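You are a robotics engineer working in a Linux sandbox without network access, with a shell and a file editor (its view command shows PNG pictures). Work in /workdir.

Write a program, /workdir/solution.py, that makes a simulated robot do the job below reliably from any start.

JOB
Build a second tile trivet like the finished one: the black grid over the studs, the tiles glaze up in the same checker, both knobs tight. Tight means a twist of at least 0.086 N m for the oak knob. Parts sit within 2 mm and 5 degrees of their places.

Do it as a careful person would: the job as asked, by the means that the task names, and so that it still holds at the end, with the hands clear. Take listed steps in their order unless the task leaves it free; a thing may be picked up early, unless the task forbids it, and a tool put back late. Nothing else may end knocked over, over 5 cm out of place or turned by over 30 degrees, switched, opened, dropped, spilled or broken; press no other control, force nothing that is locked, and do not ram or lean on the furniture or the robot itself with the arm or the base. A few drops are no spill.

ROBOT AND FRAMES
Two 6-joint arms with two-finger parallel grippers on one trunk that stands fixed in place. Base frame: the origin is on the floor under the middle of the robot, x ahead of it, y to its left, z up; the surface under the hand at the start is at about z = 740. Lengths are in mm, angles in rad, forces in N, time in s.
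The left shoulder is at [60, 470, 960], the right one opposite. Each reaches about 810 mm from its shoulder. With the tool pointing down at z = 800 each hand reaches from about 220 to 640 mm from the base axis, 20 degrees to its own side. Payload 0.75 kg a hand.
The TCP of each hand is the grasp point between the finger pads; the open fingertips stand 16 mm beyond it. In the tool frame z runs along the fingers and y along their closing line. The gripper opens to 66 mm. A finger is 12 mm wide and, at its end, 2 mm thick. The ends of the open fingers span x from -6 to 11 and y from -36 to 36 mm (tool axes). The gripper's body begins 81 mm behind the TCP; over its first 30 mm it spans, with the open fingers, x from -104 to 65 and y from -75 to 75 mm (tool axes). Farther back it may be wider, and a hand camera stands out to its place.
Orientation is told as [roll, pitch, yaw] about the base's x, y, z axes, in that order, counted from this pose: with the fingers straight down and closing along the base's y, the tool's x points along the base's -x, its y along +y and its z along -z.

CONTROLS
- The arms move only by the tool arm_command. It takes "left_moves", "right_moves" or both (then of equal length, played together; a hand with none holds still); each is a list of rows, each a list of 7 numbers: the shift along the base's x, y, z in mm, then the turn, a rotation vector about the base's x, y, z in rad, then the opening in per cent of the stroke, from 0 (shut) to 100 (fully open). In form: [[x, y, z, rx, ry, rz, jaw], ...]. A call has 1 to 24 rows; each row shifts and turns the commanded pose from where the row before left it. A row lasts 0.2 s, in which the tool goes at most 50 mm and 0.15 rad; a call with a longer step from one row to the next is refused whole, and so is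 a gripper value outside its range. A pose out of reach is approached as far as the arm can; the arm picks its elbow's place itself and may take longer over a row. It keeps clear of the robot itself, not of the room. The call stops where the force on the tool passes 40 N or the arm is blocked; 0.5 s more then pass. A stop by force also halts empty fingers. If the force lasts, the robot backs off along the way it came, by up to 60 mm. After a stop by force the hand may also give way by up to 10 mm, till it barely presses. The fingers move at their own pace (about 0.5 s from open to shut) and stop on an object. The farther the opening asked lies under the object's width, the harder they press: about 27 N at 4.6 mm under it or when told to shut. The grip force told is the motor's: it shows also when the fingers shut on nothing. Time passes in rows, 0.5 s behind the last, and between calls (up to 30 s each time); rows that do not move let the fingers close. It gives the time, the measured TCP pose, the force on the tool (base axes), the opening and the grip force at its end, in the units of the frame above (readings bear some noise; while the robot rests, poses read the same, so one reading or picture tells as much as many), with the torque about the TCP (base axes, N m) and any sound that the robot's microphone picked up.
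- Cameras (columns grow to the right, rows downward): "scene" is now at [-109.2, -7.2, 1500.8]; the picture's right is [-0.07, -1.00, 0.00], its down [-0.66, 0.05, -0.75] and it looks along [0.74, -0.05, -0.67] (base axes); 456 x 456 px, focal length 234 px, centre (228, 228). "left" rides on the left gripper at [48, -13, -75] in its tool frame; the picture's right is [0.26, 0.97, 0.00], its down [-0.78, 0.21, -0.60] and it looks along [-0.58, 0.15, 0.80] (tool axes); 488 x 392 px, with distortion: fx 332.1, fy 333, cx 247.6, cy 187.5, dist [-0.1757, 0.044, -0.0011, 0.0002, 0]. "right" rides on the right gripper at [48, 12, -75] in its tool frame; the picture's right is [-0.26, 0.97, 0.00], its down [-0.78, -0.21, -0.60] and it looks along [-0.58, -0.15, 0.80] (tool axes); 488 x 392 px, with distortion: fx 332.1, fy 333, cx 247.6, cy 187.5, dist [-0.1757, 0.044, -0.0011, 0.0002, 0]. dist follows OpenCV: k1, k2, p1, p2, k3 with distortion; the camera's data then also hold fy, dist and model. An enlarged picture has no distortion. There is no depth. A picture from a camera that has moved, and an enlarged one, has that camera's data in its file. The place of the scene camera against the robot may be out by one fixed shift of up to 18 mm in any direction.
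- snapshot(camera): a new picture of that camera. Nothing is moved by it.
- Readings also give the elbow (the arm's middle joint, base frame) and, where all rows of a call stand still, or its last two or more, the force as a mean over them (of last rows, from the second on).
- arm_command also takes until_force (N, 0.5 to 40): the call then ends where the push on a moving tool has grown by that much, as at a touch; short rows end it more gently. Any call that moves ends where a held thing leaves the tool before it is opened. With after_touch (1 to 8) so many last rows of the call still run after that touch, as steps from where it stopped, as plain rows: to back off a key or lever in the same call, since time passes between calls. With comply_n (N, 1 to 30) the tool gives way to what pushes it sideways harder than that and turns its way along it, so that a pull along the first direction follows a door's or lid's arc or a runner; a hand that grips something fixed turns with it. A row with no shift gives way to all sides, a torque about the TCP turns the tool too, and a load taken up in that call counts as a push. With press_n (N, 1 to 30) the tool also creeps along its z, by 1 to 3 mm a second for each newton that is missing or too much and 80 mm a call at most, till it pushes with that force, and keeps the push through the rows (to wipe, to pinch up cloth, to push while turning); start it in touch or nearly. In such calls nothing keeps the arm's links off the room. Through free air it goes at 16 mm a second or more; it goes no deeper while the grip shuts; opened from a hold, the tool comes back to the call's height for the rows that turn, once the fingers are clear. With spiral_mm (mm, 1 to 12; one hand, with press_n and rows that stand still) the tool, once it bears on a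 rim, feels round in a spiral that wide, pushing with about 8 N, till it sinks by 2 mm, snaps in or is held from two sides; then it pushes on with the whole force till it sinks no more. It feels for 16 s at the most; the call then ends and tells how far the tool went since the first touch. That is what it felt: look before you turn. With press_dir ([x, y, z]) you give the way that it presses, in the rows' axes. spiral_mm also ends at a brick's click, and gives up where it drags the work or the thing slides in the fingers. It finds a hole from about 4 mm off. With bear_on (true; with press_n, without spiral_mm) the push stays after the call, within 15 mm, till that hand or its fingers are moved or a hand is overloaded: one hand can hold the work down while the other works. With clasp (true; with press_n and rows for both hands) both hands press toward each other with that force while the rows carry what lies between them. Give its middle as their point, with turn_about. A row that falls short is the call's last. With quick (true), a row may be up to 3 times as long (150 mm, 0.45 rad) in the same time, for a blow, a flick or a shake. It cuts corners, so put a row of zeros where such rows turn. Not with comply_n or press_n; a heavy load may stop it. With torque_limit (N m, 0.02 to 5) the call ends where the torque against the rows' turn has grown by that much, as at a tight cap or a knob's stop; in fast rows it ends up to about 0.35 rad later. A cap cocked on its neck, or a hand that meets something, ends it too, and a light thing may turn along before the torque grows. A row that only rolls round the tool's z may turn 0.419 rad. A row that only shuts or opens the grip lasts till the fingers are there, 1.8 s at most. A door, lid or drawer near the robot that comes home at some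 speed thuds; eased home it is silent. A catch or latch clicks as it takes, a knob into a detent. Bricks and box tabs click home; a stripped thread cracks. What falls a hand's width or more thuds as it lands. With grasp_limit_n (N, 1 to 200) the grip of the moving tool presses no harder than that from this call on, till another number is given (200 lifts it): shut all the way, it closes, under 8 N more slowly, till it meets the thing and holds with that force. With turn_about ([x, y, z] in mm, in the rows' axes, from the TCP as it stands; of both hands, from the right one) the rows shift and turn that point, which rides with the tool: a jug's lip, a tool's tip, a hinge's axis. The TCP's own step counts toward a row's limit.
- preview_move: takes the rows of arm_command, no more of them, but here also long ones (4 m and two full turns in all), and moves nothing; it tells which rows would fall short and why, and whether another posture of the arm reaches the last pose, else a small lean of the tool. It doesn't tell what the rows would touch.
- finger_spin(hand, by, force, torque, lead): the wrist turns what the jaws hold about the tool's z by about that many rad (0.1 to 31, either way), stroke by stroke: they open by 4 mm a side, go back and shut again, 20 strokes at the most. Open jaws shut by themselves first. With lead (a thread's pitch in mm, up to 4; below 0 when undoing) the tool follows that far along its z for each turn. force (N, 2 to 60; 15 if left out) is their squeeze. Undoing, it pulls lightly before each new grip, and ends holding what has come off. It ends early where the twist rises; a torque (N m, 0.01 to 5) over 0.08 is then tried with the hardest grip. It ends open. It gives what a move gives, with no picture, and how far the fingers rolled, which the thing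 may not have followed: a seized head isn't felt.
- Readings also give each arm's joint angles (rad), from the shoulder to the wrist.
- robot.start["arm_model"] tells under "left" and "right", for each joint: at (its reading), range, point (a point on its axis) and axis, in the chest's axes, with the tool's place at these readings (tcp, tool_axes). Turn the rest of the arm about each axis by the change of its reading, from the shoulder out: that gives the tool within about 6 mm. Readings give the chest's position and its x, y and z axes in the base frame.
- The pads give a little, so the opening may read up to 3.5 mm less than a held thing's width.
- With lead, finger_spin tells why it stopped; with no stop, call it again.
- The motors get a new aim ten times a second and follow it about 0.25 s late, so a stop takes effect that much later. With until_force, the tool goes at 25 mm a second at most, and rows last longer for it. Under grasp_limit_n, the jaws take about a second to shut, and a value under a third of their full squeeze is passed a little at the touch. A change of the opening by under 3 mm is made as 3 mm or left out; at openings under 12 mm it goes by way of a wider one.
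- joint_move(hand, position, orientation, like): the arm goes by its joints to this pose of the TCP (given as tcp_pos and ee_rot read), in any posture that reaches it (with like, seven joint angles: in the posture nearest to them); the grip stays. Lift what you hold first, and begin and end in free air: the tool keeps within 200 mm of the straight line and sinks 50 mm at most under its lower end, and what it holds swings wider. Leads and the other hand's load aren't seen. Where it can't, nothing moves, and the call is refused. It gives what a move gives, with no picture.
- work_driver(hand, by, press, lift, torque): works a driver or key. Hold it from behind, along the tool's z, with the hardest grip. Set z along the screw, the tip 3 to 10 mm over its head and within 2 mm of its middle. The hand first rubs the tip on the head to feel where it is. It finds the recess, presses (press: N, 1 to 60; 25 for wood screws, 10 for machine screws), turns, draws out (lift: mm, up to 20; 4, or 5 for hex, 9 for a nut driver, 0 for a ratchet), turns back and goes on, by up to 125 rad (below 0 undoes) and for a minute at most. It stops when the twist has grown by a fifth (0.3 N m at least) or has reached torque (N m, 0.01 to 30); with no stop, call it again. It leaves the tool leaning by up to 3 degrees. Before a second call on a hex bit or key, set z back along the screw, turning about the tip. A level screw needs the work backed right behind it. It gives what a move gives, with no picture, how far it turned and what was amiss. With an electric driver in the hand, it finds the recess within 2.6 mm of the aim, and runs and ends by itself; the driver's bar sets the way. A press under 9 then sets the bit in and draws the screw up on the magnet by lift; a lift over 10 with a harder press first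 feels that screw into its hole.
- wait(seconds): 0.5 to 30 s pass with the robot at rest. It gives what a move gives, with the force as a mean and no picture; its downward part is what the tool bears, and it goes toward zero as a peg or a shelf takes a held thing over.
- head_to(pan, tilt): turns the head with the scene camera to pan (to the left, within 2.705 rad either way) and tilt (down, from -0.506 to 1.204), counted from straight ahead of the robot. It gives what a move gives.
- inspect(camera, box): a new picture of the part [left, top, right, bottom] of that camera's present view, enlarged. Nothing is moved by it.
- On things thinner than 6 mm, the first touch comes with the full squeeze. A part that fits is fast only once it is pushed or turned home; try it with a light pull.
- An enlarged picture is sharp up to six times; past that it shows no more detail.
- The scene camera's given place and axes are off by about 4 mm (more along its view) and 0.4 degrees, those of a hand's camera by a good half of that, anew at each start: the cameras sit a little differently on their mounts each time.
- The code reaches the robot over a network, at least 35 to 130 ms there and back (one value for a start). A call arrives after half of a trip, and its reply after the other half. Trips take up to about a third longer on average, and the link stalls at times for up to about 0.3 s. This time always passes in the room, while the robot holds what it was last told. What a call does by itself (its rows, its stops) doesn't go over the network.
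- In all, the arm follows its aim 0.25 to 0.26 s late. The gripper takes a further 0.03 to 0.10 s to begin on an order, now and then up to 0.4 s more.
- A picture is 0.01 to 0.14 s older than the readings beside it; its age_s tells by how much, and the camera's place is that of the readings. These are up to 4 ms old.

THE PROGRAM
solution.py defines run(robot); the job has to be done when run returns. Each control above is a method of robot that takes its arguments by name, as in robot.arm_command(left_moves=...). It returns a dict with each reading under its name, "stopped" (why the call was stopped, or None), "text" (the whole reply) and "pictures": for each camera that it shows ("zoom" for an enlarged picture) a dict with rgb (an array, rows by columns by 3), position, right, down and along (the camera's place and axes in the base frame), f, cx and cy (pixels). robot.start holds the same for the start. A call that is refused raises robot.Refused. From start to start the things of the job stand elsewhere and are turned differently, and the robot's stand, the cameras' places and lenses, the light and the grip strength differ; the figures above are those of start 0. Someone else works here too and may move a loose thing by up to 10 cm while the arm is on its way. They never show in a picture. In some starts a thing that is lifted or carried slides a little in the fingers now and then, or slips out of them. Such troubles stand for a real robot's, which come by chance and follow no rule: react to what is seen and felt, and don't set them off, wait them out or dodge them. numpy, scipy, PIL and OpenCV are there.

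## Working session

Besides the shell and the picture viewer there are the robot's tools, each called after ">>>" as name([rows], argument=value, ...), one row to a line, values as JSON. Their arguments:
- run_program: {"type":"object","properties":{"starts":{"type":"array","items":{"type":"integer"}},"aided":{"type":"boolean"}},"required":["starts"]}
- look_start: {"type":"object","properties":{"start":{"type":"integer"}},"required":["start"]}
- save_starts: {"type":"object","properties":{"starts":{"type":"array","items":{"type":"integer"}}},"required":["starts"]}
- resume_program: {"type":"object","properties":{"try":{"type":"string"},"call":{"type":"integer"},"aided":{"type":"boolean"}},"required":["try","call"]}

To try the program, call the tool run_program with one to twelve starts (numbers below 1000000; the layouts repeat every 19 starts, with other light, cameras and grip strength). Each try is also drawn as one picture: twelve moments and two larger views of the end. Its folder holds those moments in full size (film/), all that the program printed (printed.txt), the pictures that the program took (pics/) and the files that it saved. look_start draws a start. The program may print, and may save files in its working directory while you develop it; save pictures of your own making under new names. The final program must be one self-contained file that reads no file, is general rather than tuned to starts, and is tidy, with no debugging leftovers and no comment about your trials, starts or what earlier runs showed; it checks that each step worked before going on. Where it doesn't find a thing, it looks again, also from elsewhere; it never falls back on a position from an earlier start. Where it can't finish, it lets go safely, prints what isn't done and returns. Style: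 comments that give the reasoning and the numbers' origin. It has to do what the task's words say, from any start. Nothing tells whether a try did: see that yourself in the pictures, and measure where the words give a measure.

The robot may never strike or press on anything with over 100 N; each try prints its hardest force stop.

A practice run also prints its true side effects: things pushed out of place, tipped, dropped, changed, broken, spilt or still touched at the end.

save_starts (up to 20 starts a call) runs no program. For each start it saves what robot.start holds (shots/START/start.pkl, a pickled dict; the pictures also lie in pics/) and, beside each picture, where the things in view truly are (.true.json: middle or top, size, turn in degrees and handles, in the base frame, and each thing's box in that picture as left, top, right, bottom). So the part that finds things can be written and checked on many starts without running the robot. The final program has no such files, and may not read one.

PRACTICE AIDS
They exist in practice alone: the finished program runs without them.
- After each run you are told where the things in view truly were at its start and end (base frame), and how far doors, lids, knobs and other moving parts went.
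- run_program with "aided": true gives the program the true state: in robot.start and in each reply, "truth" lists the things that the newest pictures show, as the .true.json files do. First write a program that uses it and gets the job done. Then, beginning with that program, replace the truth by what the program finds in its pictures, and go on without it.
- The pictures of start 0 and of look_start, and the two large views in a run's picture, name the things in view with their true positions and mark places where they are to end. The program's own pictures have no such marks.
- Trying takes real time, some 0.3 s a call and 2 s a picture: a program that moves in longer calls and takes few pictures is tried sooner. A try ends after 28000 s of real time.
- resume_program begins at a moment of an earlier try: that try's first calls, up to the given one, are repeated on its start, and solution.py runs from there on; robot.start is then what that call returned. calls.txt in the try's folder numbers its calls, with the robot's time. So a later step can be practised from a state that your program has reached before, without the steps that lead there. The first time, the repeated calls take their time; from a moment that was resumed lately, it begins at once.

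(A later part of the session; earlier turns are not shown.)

```bash
cd /workdir; cat dev/e_arm.py
```

```text
# ---------------------------------------------------------------- an arm

JOINTS = [0, 1, 3, 4, 5, 6]     # the readings list a seventh joint that never moves
OPEN, WRIST = 66.0, 200.0       # the jaws' stroke; from the wrist's middle to the TCP
# Friction lets each motor's aim move by about so much (rad) to either side before its joint follows.
PLAY = np.array([2.5, 11.0, 7.0, 1.5, 1.5, 1.5]) / 1000
# Mid-way through that play, the aim lies about so far from the joint, which the arm's weight pulls down.
SAG = np.array([0.0, -15.0, -6.0, 0.0, 0.0, 0.0]) / 1000
# The share of a joint's error (rad) that changes with the posture.
PASSING = np.array([1.5, 2.5, 2.5, 3.0, 3.0, 3.0]) / 1000


class Trouble(Exception):
    """A step did not work."""


class Arm:
    """One arm with its gripper and camera. Poses are true ones, as far as the filter knows them."""

    def __init__(self, robot, belief, side):
        self.robot, self.belief, self.side = robot, belief, side
        model, chest = robot.start['arm_model'][side], np.array(robot.start['chest position'])
        self.zero, self.limits = np.array(model['at'])[JOINTS], np.array(model['range'])[JOINTS]
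        self.pivots, self.axes = np.array(model['point'])[JOINTS] + chest, unit(np.array(model['axis'])[JOINTS])
        self.home = pose(model['tcp'] + chest, square_up(np.array(model['tool_axes']).T))
        self.sense = np.sign(self.axes[5] @ self.home[:3, 2])       # the two arms mirror each other
        self.steady, self.passing = np.zeros(6), np.zeros(6)
        self.span = belief.add(self, np.r_[[0.03] * 6, PASSING])
        self.joints = self.zero
        # The elbow is kept 0.4 rad short of straight, and the wrist bent, away from the singular postures.
        self.usable = self.limits + (0.1, -0.1)
        self.usable[1, 1] += 0.06
        self.usable[2, 0], self.usable[4, 0] = 0.6, 0.25
        self.read(robot.start)
        self.aim, self.heading = self.joints.copy(), np.zeros(6)
        self.sag = SAG
        self.jaw, self.misses = OPEN, []        # the opening asked for, and the tool's poses at grasps that failed
        self.mount = inv(self.reading) @ View(robot.start['pictures'][side]).told
        self.camera = Body(belief, self.mount, [2.0] * 3 + [0.003] * 3, self)

    # ---- kinematics

    def forward(self, joints):
        """The tool's pose, and its twist for a turn of each joint."""
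        T, axes, pivots = np.eye(4), [], []
        for axis, pivot, turn in zip(self.axes, self.pivots, rot(self.axes * (joints - self.zero)[:, None])):
            axes.append(T[:3, :3] @ axis)
            pivots.append(apply(T, pivot))
            T = T @ pose(pivot - turn @ pivot, turn)
        T = T @ self.home
        return T, np.hstack([np.cross(axes, T[:3, 3] - pivots), axes]).T

    def inverse(self, T, near):
        """The joints next to near that bring the tool to T; None where there are none."""
        joints = np.array(near, float)
        for _ in range(40):
            at, slope = self.forward(joints)
            step = np.linalg.lstsq(slope, twist_between(at, T), rcond=1e-7)[0]
            joints += step * min(1.0, 0.4 / max(abs(step).max(), 1e-12))
            if abs(step).max() < 1e-5:
                return joints if norm(twist_between(at, T)) < 0.1 else None
        return None

    def posture(self, T):
        """The readings at which the tool truly stands at T, elbow up; None where it can't."""
        wrist = apply(T, -WRIST * UP) - self.pivots[1]
        if norm(wrist) > 600:
            return None
        seed = self.zero.copy()
        seed[0] += self.axes[0, 2] * wrap(bearing(wrist) - bearing(self.pivots[4] - self.pivots[1]))
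        at, slope = self.forward(seed)
        seed[5] += slope[5, 5] * wrap(bearing(T[:3, 1]) - bearing(at[:3, 1]))
        joints = self.inverse(T, seed)
        if joints is None:
            return None
        joints = wrap(joints - self.offsets)
        return joints if self.margins(joints).min() > 0 else None

    def margins(self, joints):
        return np.minimum(joints - self.usable[:, 0], self.usable[:, 1] - joints)

    def strain(self, *poses):
        """How awkward the worst of these poses is: near 0 with room to spare, 1 at a limit."""
        worst = 0.0
        for T in poses:
            joints = self.posture(T)
            if joints is None:
                return np.inf
            worst = max(worst, np.exp(-self.margins(joints) / 0.15).sum())
        return worst

    def stood_back(self, T, distance):
        """T shifted toward the camera's side, so that the camera looks at T's place slantwise; less far if need be."""
        back = unit(T[:3, 0] * (1, 1, 0))
        options = [nudged(T, np.r_[back * distance * share, 0, 0, 0]) for share in (1.0, 0.7, 0.4)]
        return next((T for T in options if self.strain(T) < 0.8), T)

    # ---- as a frame in the filter

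    @property
    def offsets(self):
        return self.steady + self.passing

    @property
    def pose(self):
        return self.forward(self.joints + self.offsets)[0]

    @property
    def position(self):
        return self.pose[:3, 3]

    def correct(self, errors):
        self.steady, self.passing = self.steady + errors[:6], self.passing + errors[6:]

    def motion(self):
        T, slope = self.forward(self.joints + self.offsets)
        slope[:3] += skew(T[:3, 3]) @ slope[3:]
        motion = np.zeros((6, len(self.belief.cov)))
        motion[:, self.span] = np.hstack([slope, slope])
        return motion

    # ---- readings and pictures

    def read(self, reply):
        side = self.side
        self.width, self.force = reply[side + '_width'], np.array(reply[side + '_ft_force'])
        self.moment = np.array(reply[side + '_moment'])
        axes = Rotation.from_euler('xyz', reply[side + '_ee_rot']).as_matrix() @ FINGERS_DOWN
        self.take_reading(pose(reply[side + '_tcp_pos'], axes), np.array(reply[side + '_joint angles'])[JOINTS])

    def take_reading(self, T, rough):
        # The pose is told more finely than the joints are.
        joints = self.inverse(T, rough)
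        joints = rough if joints is None else joints
        way = norm(joints - self.joints)
        keep = np.exp(-way / 0.8 - 0.04 * min(1.0, way / 0.003))
        self.passing *= keep
        self.belief.blur(slice(self.span.start + 6, self.span.stop), PASSING * np.sqrt(1 - keep ** 2), keep)
        self.reading, self.joints = T, joints

    def look(self, calibrate=False):
        """A new picture, less what the fingers cover. To calibrate, the fingers place the camera first."""
        view = View(self.robot.snapshot(camera=self.side)['pictures'][self.side])
        self.take_reading(view.told @ inv(self.mount), self.joints)
        if calibrate:
            T, slope = self.belief.relation(self.camera, self)
            fitted, cov, support = match(view, fingers_shape(self.width), T, slope @ self.belief.cov @ slope.T, [])
            if support > 0.6:
                self.belief.measure(self.camera, self, fitted, cov)
        for side in (-1, 1):
            finger = [finger_section(self.width, side, back) for back in (0, 15, 30, 45, 55, 62)]
            knuckle = [(x, side * (self.width / 2 + y), z) for x in (-25, 0, 27) for y in (4, 20, 45)
                       for z in (-30, -50)]
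            for corners in (np.vstack(finger), knuckle):
                view.cover(apply(inv(self.camera.local), corners), 4)
        return view

    # ---- moving

    def send(self, twists, **options):
        """One call of the arm. Gives why it stopped, if it did."""
        rows = [[*map(float, twist), 100 * self.jaw / OPEN] for twist in twists]
        reply = self.robot.arm_command(**{self.side + '_moves': rows}, **options)
        self.read(reply)
        stopped = reply['stopped'] or ('it is too near the robot itself' if "robot's body" in reply['text'] else None)
        if stopped or 'press_n' in options:       # then the robot has set the motors' aim by itself
            self.aim, self.heading = self.joints + self.sag, np.zeros(6)
        return stopped

    def steer(self, aims, **options):
        """Take the motors' aim through these postures, a row each. Gives why it stopped, if it did."""
        poses = [self.forward(aim)[0] for aim in [self.aim, *aims]]
        rows = [twist_between(a, b) for a, b in zip(poses, poses[1:])]
        self.aim = aims[-1]
        stops = (self.send(rows[first:first + 24], **options) for first in range(0, len(rows), 24))
        return next(filter(None, stops), None)

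    def follow(self, way):
        """Run through postures. The aim leads each joint by its play, whichever way it turns."""
        aims, last = [], self.joints
        for joints in way:
            turning = abs(joints - last) > (0.0015 if len(way) == 1 else 0.0003)
            self.heading = np.where(turning, np.sign(joints - last), self.heading)
            lead = self.sag + self.heading * PLAY
            if not aims:
                aims.append(np.where(turning, last + lead, self.aim))
            aims.append(np.where(turning, joints + lead, aims[-1]))
            last = np.where(turning, joints, last)
        stopped = self.steer(aims)
        if stopped:
            raise Trouble(f'the {self.side} arm stopped: {stopped}')

    def way_through(self, poses, pace):
        """Postures along straight lines through these poses, so many mm (or 1/300 rad) a row."""
        way, start, joints = [], self.pose, self.joints + self.offsets
        for T in poses:
            twist = twist_between(start, T)
            count = int(max(norm(twist[:3]), 300 * norm(twist[3:])) / pace) + 1
            for k in range(count):
                joints = self.inverse(nudged(start, twist * (k + 1) / count), joints)
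                if joints is None or self.margins(joints - self.offsets).min() < -0.25:
                    raise Trouble(f'the {self.side} arm does not reach')
                way.append(joints - self.offsets)
            start = T
        return way

    def push(self, poses, pace):
        """Go through poses that may lie inside things: the soft joints then press with 1.4 N a mm."""
        self.follow(self.way_through(poses, pace))

    def arrive(self, way):
        """Follow a way through free air, and learn from the miss how far the joints sag here."""
        moved = abs(way[-1] - self.joints) > 0.0015
        self.follow(way)
        self.sag = np.clip(self.sag + 0.6 * moved * (way[-1] - self.joints), -0.05, 0.05)

    def move(self, T, pace=25.0):
        self.arrive(self.way_through([T], pace))

    def settle(self, T, within, lever=40.0, tries=6):
        """Move to T again and again, till points so far from the fingers are within so many mm."""
        for attempt in range(tries + 1):
            miss = twist_between(self.pose @ pose(FINGERTIP), T @ pose(FINGERTIP))
            if max(norm(miss[:2]) + lever * abs(miss[5]), abs(miss[2]) / 1.5) < within:
                return True
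            if attempt < tries:
                self.move(T, 12.0)
                if self.force[2] > 20:      # friction alone shows as 8 N at the most
                    raise Trouble('the hand has come down on something')
        return False

    def travel(self, T, height):
        """Rise till the TCP is at this height, swing over by the joints, and end at T or right above it."""
        here, goal = self.pose, raised(T, max(0.0, height - T[2, 3]))
        start, end = raised(here, max(0.0, height - here[2, 3])), self.posture(goal)
        if end is None:
            raise Trouble(f'the {self.side} arm does not reach')
        way = self.way_through([start], 20.0)
        first = way[-1]
        sweep = self.forward(first)[1] @ (end - first)
        count = int(max(norm(sweep[:3]) / 22, norm(goal[:3, 3] - start[:3, 3]) / 22, abs(end - first).sum() / 0.11)) + 1
        for share in np.arange(1, count + 1) / count:
            joints = first + share * (end - first) + self.offsets
            at = self.forward(joints)[0]
            level = self.inverse(raised(at, (1 - share) * start[2, 3] + share * goal[2, 3] - at[2, 3]), joints)
            way.append((joints if level is None else level) - self.offsets)
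        self.arrive(way)

    @property
    def wrist(self):
        """How far the last joint is turned, counted about the tool's z."""
        return self.sense * self.joints[5]

    def roll(self, angle, **options):
        """Turn the last joint alone, by 0.145 rad a row at the most. Gives why it stopped, if it did."""
        turn = np.r_[np.zeros(5), self.sense * angle]
        return self.steer(np.linspace(self.aim, self.aim + turn, int(abs(angle) / 0.145) + 2)[1:], **options)

    def twist(self):
        """The torque of the last joint (N m), as a mean of a few readings."""
        readings = []
        for _ in range(3):
            self.read(self.robot.wait(seconds=0.5))
            readings.append(-self.moment @ self.reading[:3, 2])
        return np.mean(readings)

    def grip(self, opening):
        self.jaw = opening
        self.send([np.zeros(6)])

    def relax(self):
        """Take back whatever push the motors' aim still holds."""
        self.heading = np.zeros(6)
        self.steer(np.linspace(self.aim, self.joints + self.sag, 3)[1:])

    def park(self):
        """Go up, and then to the arm's own side, out of the head camera's way."""
        spot = pose((300, np.sign(self.pivots[0, 1]) * 450, 1100), FINGERS_DOWN)
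        if self.reading[2, 3] < TABLE + 150:
            self.send([np.r_[UP * 25, 0, 0, 0]] * int((TABLE + 175 - self.reading[2, 3]) / 25))
        if norm(self.reading[:3, 3] - spot[:3, 3]) > 30:
            like = np.zeros(7)
            like[JOINTS] = self.posture(spot)
            self.read(self.robot.joint_move(hand=self.side, position=spot[:3, 3].tolist(),
                                            orientation=[0.0, 0.0, 0.0], like=like.tolist()))
            self.aim, self.heading, self.sag = self.inverse(spot, self.joints), np.zeros(6), SAG
```

```bash
cd /workdir; cat dev/f_survey.py
```

```text
# ---------------------------------------------------------------- the table, seen from the head

CELL = 2.0      # mm, of the plan views; they span all that the arms reach and the finished trivet
PLAN = np.stack(np.meshgrid(np.arange(170, 940, CELL), np.arange(-720, 660, CELL), indexing='ij'), -1)
Ground = namedtuple('Ground', 'height level clear')     # plans: the surface's height; how far it is level, and free of things


def ramp(value, low, high):
    return np.clip((value - low) / (high - low), 0, 1).astype(np.float32)


def plate_gap(T, points):
    """How far points lie outside the outline of a plinth or grid at T, seen from above."""
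    local = abs((points[..., :2] - T[:2, 3]) @ rot(UP * yaw_of(T))[:2, :2])
    return np.minimum((local - BODY / 2).max(-1), (local - (LENGTH / 2, TAB / 2)).max(-1))


def pocket_pose(T, pocket):
    return T @ pose((PITCH * pocket[0], PITCH * pocket[1], 0))


def raised_plan(height):
    return np.dstack([PLAN, np.full(PLAN.shape[:2], TABLE + height)])


def look_up(image, points):
    """A plan view's values under these points."""
    return sample(image, ((points[:, :2] - PLAN[0, 0]) / CELL)[None, :, ::-1])[0]


def peaks(score, least, apart):
    """The cells of the plan that beat all others within so many mm, the best first."""
    left, found = np.where(score > least, score, 0), []
    while left.max() > 0 and len(found) < 40:
        found.append(np.unravel_index(left.argmax(), left.shape))
        left[norm(PLAN - PLAN[found[-1]]) < apart] = 0
    return found


def distinct(sightings):
    """The best first, and without second finds of one part."""
    kept = []
    for seen in sorted(sightings, key=lambda seen: -seen.support):
        if all(norm(middle_of(seen) - middle_of(other)) > 22 for other in kept):
            kept.append(seen)
    return kept


def patch(radius):
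    """The points of a square of cells round the origin."""
    steps = np.arange(-radius, radius + 1, CELL)
    return np.stack(np.meshgrid(steps, steps, indexing='ij'), -1)


def stands_out(image, inside, outside):
    kernel = inside / inside.sum() - outside / outside.sum()
    return cv2.filter2D(image, -1, kernel.astype(np.float32))


class Colours:
    """A picture's colours, as logarithms against the grey of the table, which is seen at the given spots.

    On that scale green less blue is 1.05 for the plinth, 0.85 for a knob, 0.5 for a tile's bare
    underside and 0.35 for a board; green less red is 0.4 for a green tile; the grid's brightness
    is -1.8, and a cream tile differs from the table by 0.1 at the most.
    """

    def __init__(self, view, camera, spots):
        self.view, self.camera = view, camera
        pixels = self.pixels(np.pad(spots, ((0, 0), (0, 1)), constant_values=TABLE))[None, ::5]
        table = sample(view.log, pixels)[sample(view.free, pixels, cv2.INTER_NEAREST) > 0]
        table = table if len(table) else view.log.reshape(-1, 3)
        self.log = view.log - np.median(table[table[:, 2] >= np.percentile(table[:, 2], 55)], 0)
        self.orange, self.green = self.log @ np.float32(ORANGE), self.log @ np.float32(GREEN)
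        self.bright = self.log[..., 1].copy()

    def pixels(self, points):
        return self.view.pixels(apply(inv(self.camera.pose), points))

    def kinds(self, points, slack=0.0):
        """Which of a table of points show each material. Slack allows for sheen and for light from the wood nearby."""
        orange, green, bright = (sample(image, self.pixels(points)) for image in (self.orange, self.green, self.bright))
        return {'green': (green > 0.15 - slack) & (bright > -1.3 - 2 * slack) & (orange > -0.15 - slack),
                'cream': (abs(orange) < 0.22 + slack) & (abs(green) < 0.12 + slack / 2) & (bright > -0.5 - 4 * slack),
                'clay': (abs(orange - 0.5) < 0.15 + slack) & (green < -0.1), 'oak': orange > 0.65}

    def colour_at(self, T, height, radius=10):
        """The material that fills a square so high over the pose T; None if it is mixed."""
        kinds = self.kinds(apply(T @ pose(UP * height), np.pad(patch(radius), ((0, 0), (0, 0), (0, 1)))))
        return next((kind for kind, mask in kinds.items() if mask.mean() > 0.82), None)


def glazed(tile, pictures, others):
    """Give a tile that was found by its outline the glaze and the upper side that explain its faces best.

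    Pockets and corners of boards have such outlines too, so the support falls by what stays unexplained or hidden.
    """
    steps = np.linspace(-0.4, 0.4, 5)
    block = np.stack(np.meshgrid(steps, steps, steps), -1).reshape(-1, 3)
    options = [(shape, colour, side) for colour, shape in TILE_SHAPES.items() for side in (1, -1)]
    explained, shown, whole = np.zeros(len(options)), 1e-6, 0.0
    for picture in pictures:
        eye = picture.camera.position
        ray = unit(apply(inv(tile.pose), eye) - centre_of(tile.shape))
        normals = np.sign(ray) * np.eye(3)      # of the three faces that show
        local = (block * (1 - abs(normals[:, None])) + normals[:, None] / 2) * (TILE, TILE, TILE_TOP)
        points = apply(tile.pose, local + centre_of(tile.shape))
        weights = (abs(ray) * (TILE_TOP, TILE_TOP, TILE))[:, None] * np.ones(len(block))
        whole += weights.sum()
        for other in others:
            into = inv(other.pose)
            weights *= ~other.shape.hides(apply(into, points.reshape(-1, 3)), apply(into, eye)).reshape(3, -1)
        kinds = picture.kinds(points, 0.1)
        explained += [(weights[:2] * kinds[colour][:2]).sum() + weights[2] @ kinds[colour if side * ray[2] > 0 else 'clay'][2]
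                      for _, colour, side in options]
        shown += weights.sum()
    shape, _, side = options[explained.argmax()]
    doubt = max(0.0, 0.75 - explained.max() / shown) + max(0.0, 0.7 - shown / whole)
    return Sighting(shape, facing(tile, side * tile.pose[:3, 2]).pose, tile.support - doubt)


def domed(knob, picture):
    """From above, a knob's outline is the same either way up. Shade darkens its dome by 0.4 at most, its bore by 1.1 or more."""
    top = apply(knob.pose @ pose(UP * (KNOB_TOP - 2)), np.pad(patch(6), ((0, 0), (0, 0), (0, 1))))
    red = sample(picture.log, picture.pixels(top))[..., 0]
    return knob._replace(support=0.0) if upright(knob) and np.median(red) - red.min() > 0.65 else knob


def plausible(part, others):
    """Cut the support of a pose that sinks into the table or the other things, or hangs in the air."""
    corners = apply(part.pose, np.vstack(part.shape.corners))
    points = ((corners + corners[:, None]) / 2).reshape(-1, 3)
    height = points[:, 2].min() - TABLE
    # A part may lie on the grid as well as in its pockets, so the grid counts as a tolerance only.
    gap = min(other.shape.gap(apply(inv(other.pose), points)) for other in others if other.shape.tint != BLACK)
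    sunk, hanging = -min(height + 3, gap) - 3, min(height - BOARD, gap - GRID_TOP) - 3
    return part._replace(support=part.support - 0.05 * max(0.0, sunk, hanging))


class Survey(Colours):
    """What one wide, sharp picture of the head camera shows."""

    def __init__(self, view, camera):
        super().__init__(view, camera, PLAN[(abs(PLAN - (510, 0)) < (190, 500)).all(-1)])
        orange, green, bright = (self.plan(cv2.GaussianBlur(image, (0, 0), 1.5), 0)
                                 for image in (self.orange, self.green, self.bright))
        self.bare = (abs(orange) < 0.18) & (abs(green) < 0.12) & (bright > -0.7)
        self.board = (abs(orange - 0.4) < 0.22) & (abs(green + 0.15) < 0.15) & (bright > -0.7)
        # The table begins where most of the strip ahead of the robot has its colour for 20 mm on end.
        share = (self.bare & (bright > -0.2))[:, abs(PLAN[0, :, 1]) < 300].mean(1)
        self.edge = PLAN[np.argmax(np.minimum.reduce([share[k:k - 10] for k in range(10)]) > 0.5), 0, 0]

    def plan(self, image, height, shift=np.eye(4)):
        """The image as seen from above, true for what lies so high over the table."""
        return sample(image, self.pixels(apply(shift, raised_plan(height))))

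    def table_near(self, point):
        return PLAN[self.bare & (PLAN[..., 0] > self.edge + 10) & (norm(PLAN - point[:2]) < 180)]

    def plates(self, likeness, height, pockets, least):
        """Rough poses at which the outline of a plinth or grid fits a colour, the best first."""
        image, points, yaws = self.plan(likeness, height), patch(150), np.radians(np.arange(0, 180, 4))
        scores = []
        for yaw in yaws:
            local = points @ rot(UP * yaw)[:2, :2]
            gap = plate_gap(np.eye(4), local)
            hole = pockets & (abs(wrap(local, PITCH)).max(-1) < POCKET / 2) & (abs(local).max(-1) < BODY / 2)
            scores.append(stands_out(image, (gap < 0) & ~hole, hole | (abs(gap - 12) < 8)))
        return [flat_pose(*PLAN[cell], TABLE, yaws[np.argmax([score[cell] for score in scores])])
                for cell in peaks(np.max(scores, 0), least, 150)]

    def plinths(self):
        return self.plates(ramp(self.orange, 0.5, 0.75), PLINTH_TOP / 2, False, 0.55)

    def grids(self):
        return self.plates(ramp(self.bright, -0.9, -1.4), RAILS + GRID_TOP / 2, True, 0.35)

    def candidates(self, score, least, taken):
        """The peaks of a score that lie on the table and off the plates in taken (pose, margin)."""
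        score[PLAN[..., 0] < self.edge] = 0
        for T, margin in taken:
            score[plate_gap(T, PLAN) < margin] = 0
        return [PLAN[cell] for cell in peaks(score, least, 28)]

    def tiles(self, taken):
        # Cream is a little brighter or a little yellower than the bare table round it.
        smooth = cv2.GaussianBlur(self.log, (0, 0), 1.5)
        warm, bare = self.plan(smooth @ np.float32([1.0, 0.0, -0.6]), 18), self.bare.astype(np.float32)
        table = self.plan(smooth @ np.float32([1.0, 0.0, -0.6]), 0)
        warm -= cv2.GaussianBlur(table * bare, (0, 0), 25) / (cv2.GaussianBlur(bare, (0, 0), 25) + 0.01)
        orange, green = (self.plan(smooth @ np.float32(tint), 18) for tint in (ORANGE, GREEN))
        likeness = {'green': ramp(green, 0.1, 0.25),
                    'cream': (0.5 + 0.5 * ramp(warm, 0.01, 0.04)) * ramp(orange, 0.25, 0.18) * ramp(abs(green), 0.15, 0.08)}
        distance, found, least = norm(patch(44)), [], {'green': 0.5, 'cream': 0.68}
        for colour, image in likeness.items():
            score = stands_out(image, distance < 17, abs(distance - 36) < 7)
            for spot in self.candidates(score, 0.3, taken):
                if self.colour_at(flat_pose(*spot, TABLE, 0), 18) == colour:
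                    seen = best_stance(self.view, self.camera.pose, TILE_SHAPES[colour], TILE_STANCES[:2], [np.r_[spot, TABLE + 14]])
                    if (seen.support > least[colour] and upright(seen) and 2 < middle_of(seen)[2] - TABLE < 32
                            and self.colour_at(seen.pose, TILE_TOP, 16) == colour):
                        found.append(seen)
        return distinct(found)

    def oak(self, height, least, taken):
        """Points so high over the table at which a patch of oak shows that has a knob's size."""
        distance = norm(patch(40))
        score = stands_out(self.plan(ramp(self.orange, 0.5, 0.75), height), distance < 15, abs(distance - 33) < 6)
        return [np.r_[spot, TABLE + height] for spot in self.candidates(score, least, taken)]

    def knobs(self, taken):
        found = [best_stance(self.view, self.camera.pose, KNOB_SHAPE, KNOB_STANCES, [point])
                 for point in self.oak(21, 0.55, taken)]
        return distinct(seen for seen in found if seen.support > 0.6)

    def silhouettes(self, parts, margin):
        """A plan view of where these parts show, and of so many pixels round them."""
        mask = np.zeros(self.bright.shape, np.float32)
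        for part in parts:
            corners = self.pixels(apply(part.pose, np.vstack(part.shape.corners)))
            cv2.fillConvexPoly(mask, cv2.convexHull(corners.round().astype(np.int32)), 1)
        return self.plan(cv2.dilate(mask, np.ones((2 * margin + 1,) * 2)), 25)

    def changes(self, before, shift, fitted, loose):
        """Where a thing has come to lie since the stock before, other than the known parts: (score up to 1, point).

        The shift takes the trivet back to where it stood then.
        """
        now, (then, shifted) = self.plan(self.log, 25), (before.survey.plan(before.survey.log, 25, T) for T in (np.eye(4), shift))
        # Where a part lay, with its shadow of 18 pixels, there should now be the colour that is usual round about.
        usual = cv2.medianBlur(np.uint8(np.clip(100 * now + 200, 0, 255)), 41) / np.float32(100) - 2
        then = np.where(before.survey.silhouettes(before.loose, 18)[..., None] > 0, usual, then)
        # Grain and soft shadows stay under 0.15, except on black, which no loose part is.
        changed = ramp(np.minimum(difference(now - then), difference(now - shifted)), 0.1, 0.25)
        changed *= (now[..., 1] > -1.5) * (1 - self.silhouettes(loose, 18))
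        kinds = self.kinds(raised_plan(25), 0.1)
        for kind, shape in {**TILE_SHAPES, 'oak': KNOB_SHAPE}.items():      # something may lie on a fitted part
            changed *= 1 - kinds[kind] * self.silhouettes([part for part in fitted if part.shape is shape], 3)
        # A thing that has been nudged leaves only thin lines.
        score = cv2.GaussianBlur(cv2.morphologyEx(changed, cv2.MORPH_OPEN, np.ones((4, 4))), (0, 0), 6)
        score *= score == cv2.dilate(score, np.ones((9, 9)))
        points = [np.r_[spot, TABLE + 25] for spot in self.candidates(score, 0.15, [])]
        return [(look_up(score, point[None])[0], point) for point in points]

    def along_ray(self, point, heights):
        """The head tells depth poorly: what it sees at a point may lie at these heights over the table as well."""
        ray = point - self.camera.position
        return [point + ray * (TABLE + height - point[2]) / ray[2] for height in heights]

    def lines_up(self, point, parts):
        """Whether what the head sees at a point is one of these parts."""
        return any(norm(self.along_ray(point, [middle[2] - TABLE])[0] - middle) < 20 for middle in map(middle_of, parts))

    def room(self, surface, plinth, parts):
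        """For each cell, how far a surface goes on round it (below 0 off it). The plinth counts as part of it."""
        free, eye = surface | (PLAN[..., 0] < self.edge + 6), self.camera.position
        for height in np.linspace(0, PLINTH_TOP + TILE_TOP, 5):      # the plinth hides some table behind it
            free |= plate_gap(plinth, PLAN + (eye[:2] - PLAN) * height / (eye[2] - TABLE)) < 5
        free = cv2.morphologyEx(free.astype(np.uint8), cv2.MORPH_CLOSE, np.ones((4, 4), np.uint8))
        for part in parts:
            free[norm(PLAN - middle_of(part)[:2]) < 0.65 * part.shape.narrowest] = 0
        gaps = [cv2.distanceTransform(side, cv2.DIST_L2, 5) * CELL for side in (free, 1 - free)]
        return np.float32(np.minimum(gaps[0] - gaps[1], PLAN[..., 0] - self.edge + 4))

    def ground(self, plinth, rack, parts):
        """Where a part could be set down. Rails of the board's colour run under the grid's first pose, the rack."""
        rails = (abs(abs((PLAN - rack[:2, 3]) @ rack[:2, 0]) - RAIL_X) < 15) & (plate_gap(rack, PLAN) < 25)
        table, board, either = (np.float32(np.minimum(self.room(surface & ~rails, plinth, parts), plate_gap(plinth, PLAN)))
                                for surface in (self.bare, self.board, self.bare | self.board))
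        return Ground(TABLE + BOARD * (board > table), np.maximum(table, board), either)


def joined(pieces):
    """Pictures side by side, each brought to the exposure of the one before."""
    whole = pieces[0].astype(np.float32)
    for piece in pieces[1:]:
        gain = np.median((whole[:, -3:].mean(1) + 1) / (piece[:, :3].mean(1) + 1), 0)
        whole = np.hstack([whole, piece * gain.astype(np.float32)])
    return whole


class Head:
    """The scene camera. It is aimed once, so that its errors stay the same."""

    def __init__(self, robot, belief):
        self.robot = robot
        robot.head_to(pan=0.0, tilt=0.95)       # puts the near half of the table mid-picture
        self.wide = View(robot.snapshot(camera='scene')['pictures']['scene'])
        self.camera = Body(belief, self.wide.told, [10.0] * 3 + [0.007] * 3)

    def look(self, points, focal):
        """A picture that holds these points, pieced together from enlarged ones of this focal length."""
        size = len(self.wide.colour)
        side = max(int(size * self.wide.focal[0] / focal), size // 6)
        pixels = np.clip(self.wide.pixels(apply(inv(self.camera.pose), points)), 0, size)
        counts = np.clip(np.ceil(np.ptp(pixels, axis=0) / side), 1, size // side).astype(int)
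        left, top = np.clip((pixels.min(0) + pixels.max(0) - counts * side) / 2, 0, size - counts * side)
        pieces = [[self.robot.inspect(camera='scene', box=[u, v, u + side, v + side])['pictures']['zoom']
                   for u in range(int(left), int(left) + counts[0] * side, side)]
                  for v in range(int(top), int(top) + counts[1] * side, side)]
        rows = [joined([piece['rgb'] for piece in row]).swapaxes(0, 1) for row in pieces]
        return View(dict(pieces[0][0], rgb=joined(rows).swapaxes(0, 1)))

    def survey(self):
        corners = [(*PLAN[i, j], TABLE) for i in (0, -1) for j in (0, -1)]
        return Survey(self.look(corners, 900), self.camera)
```

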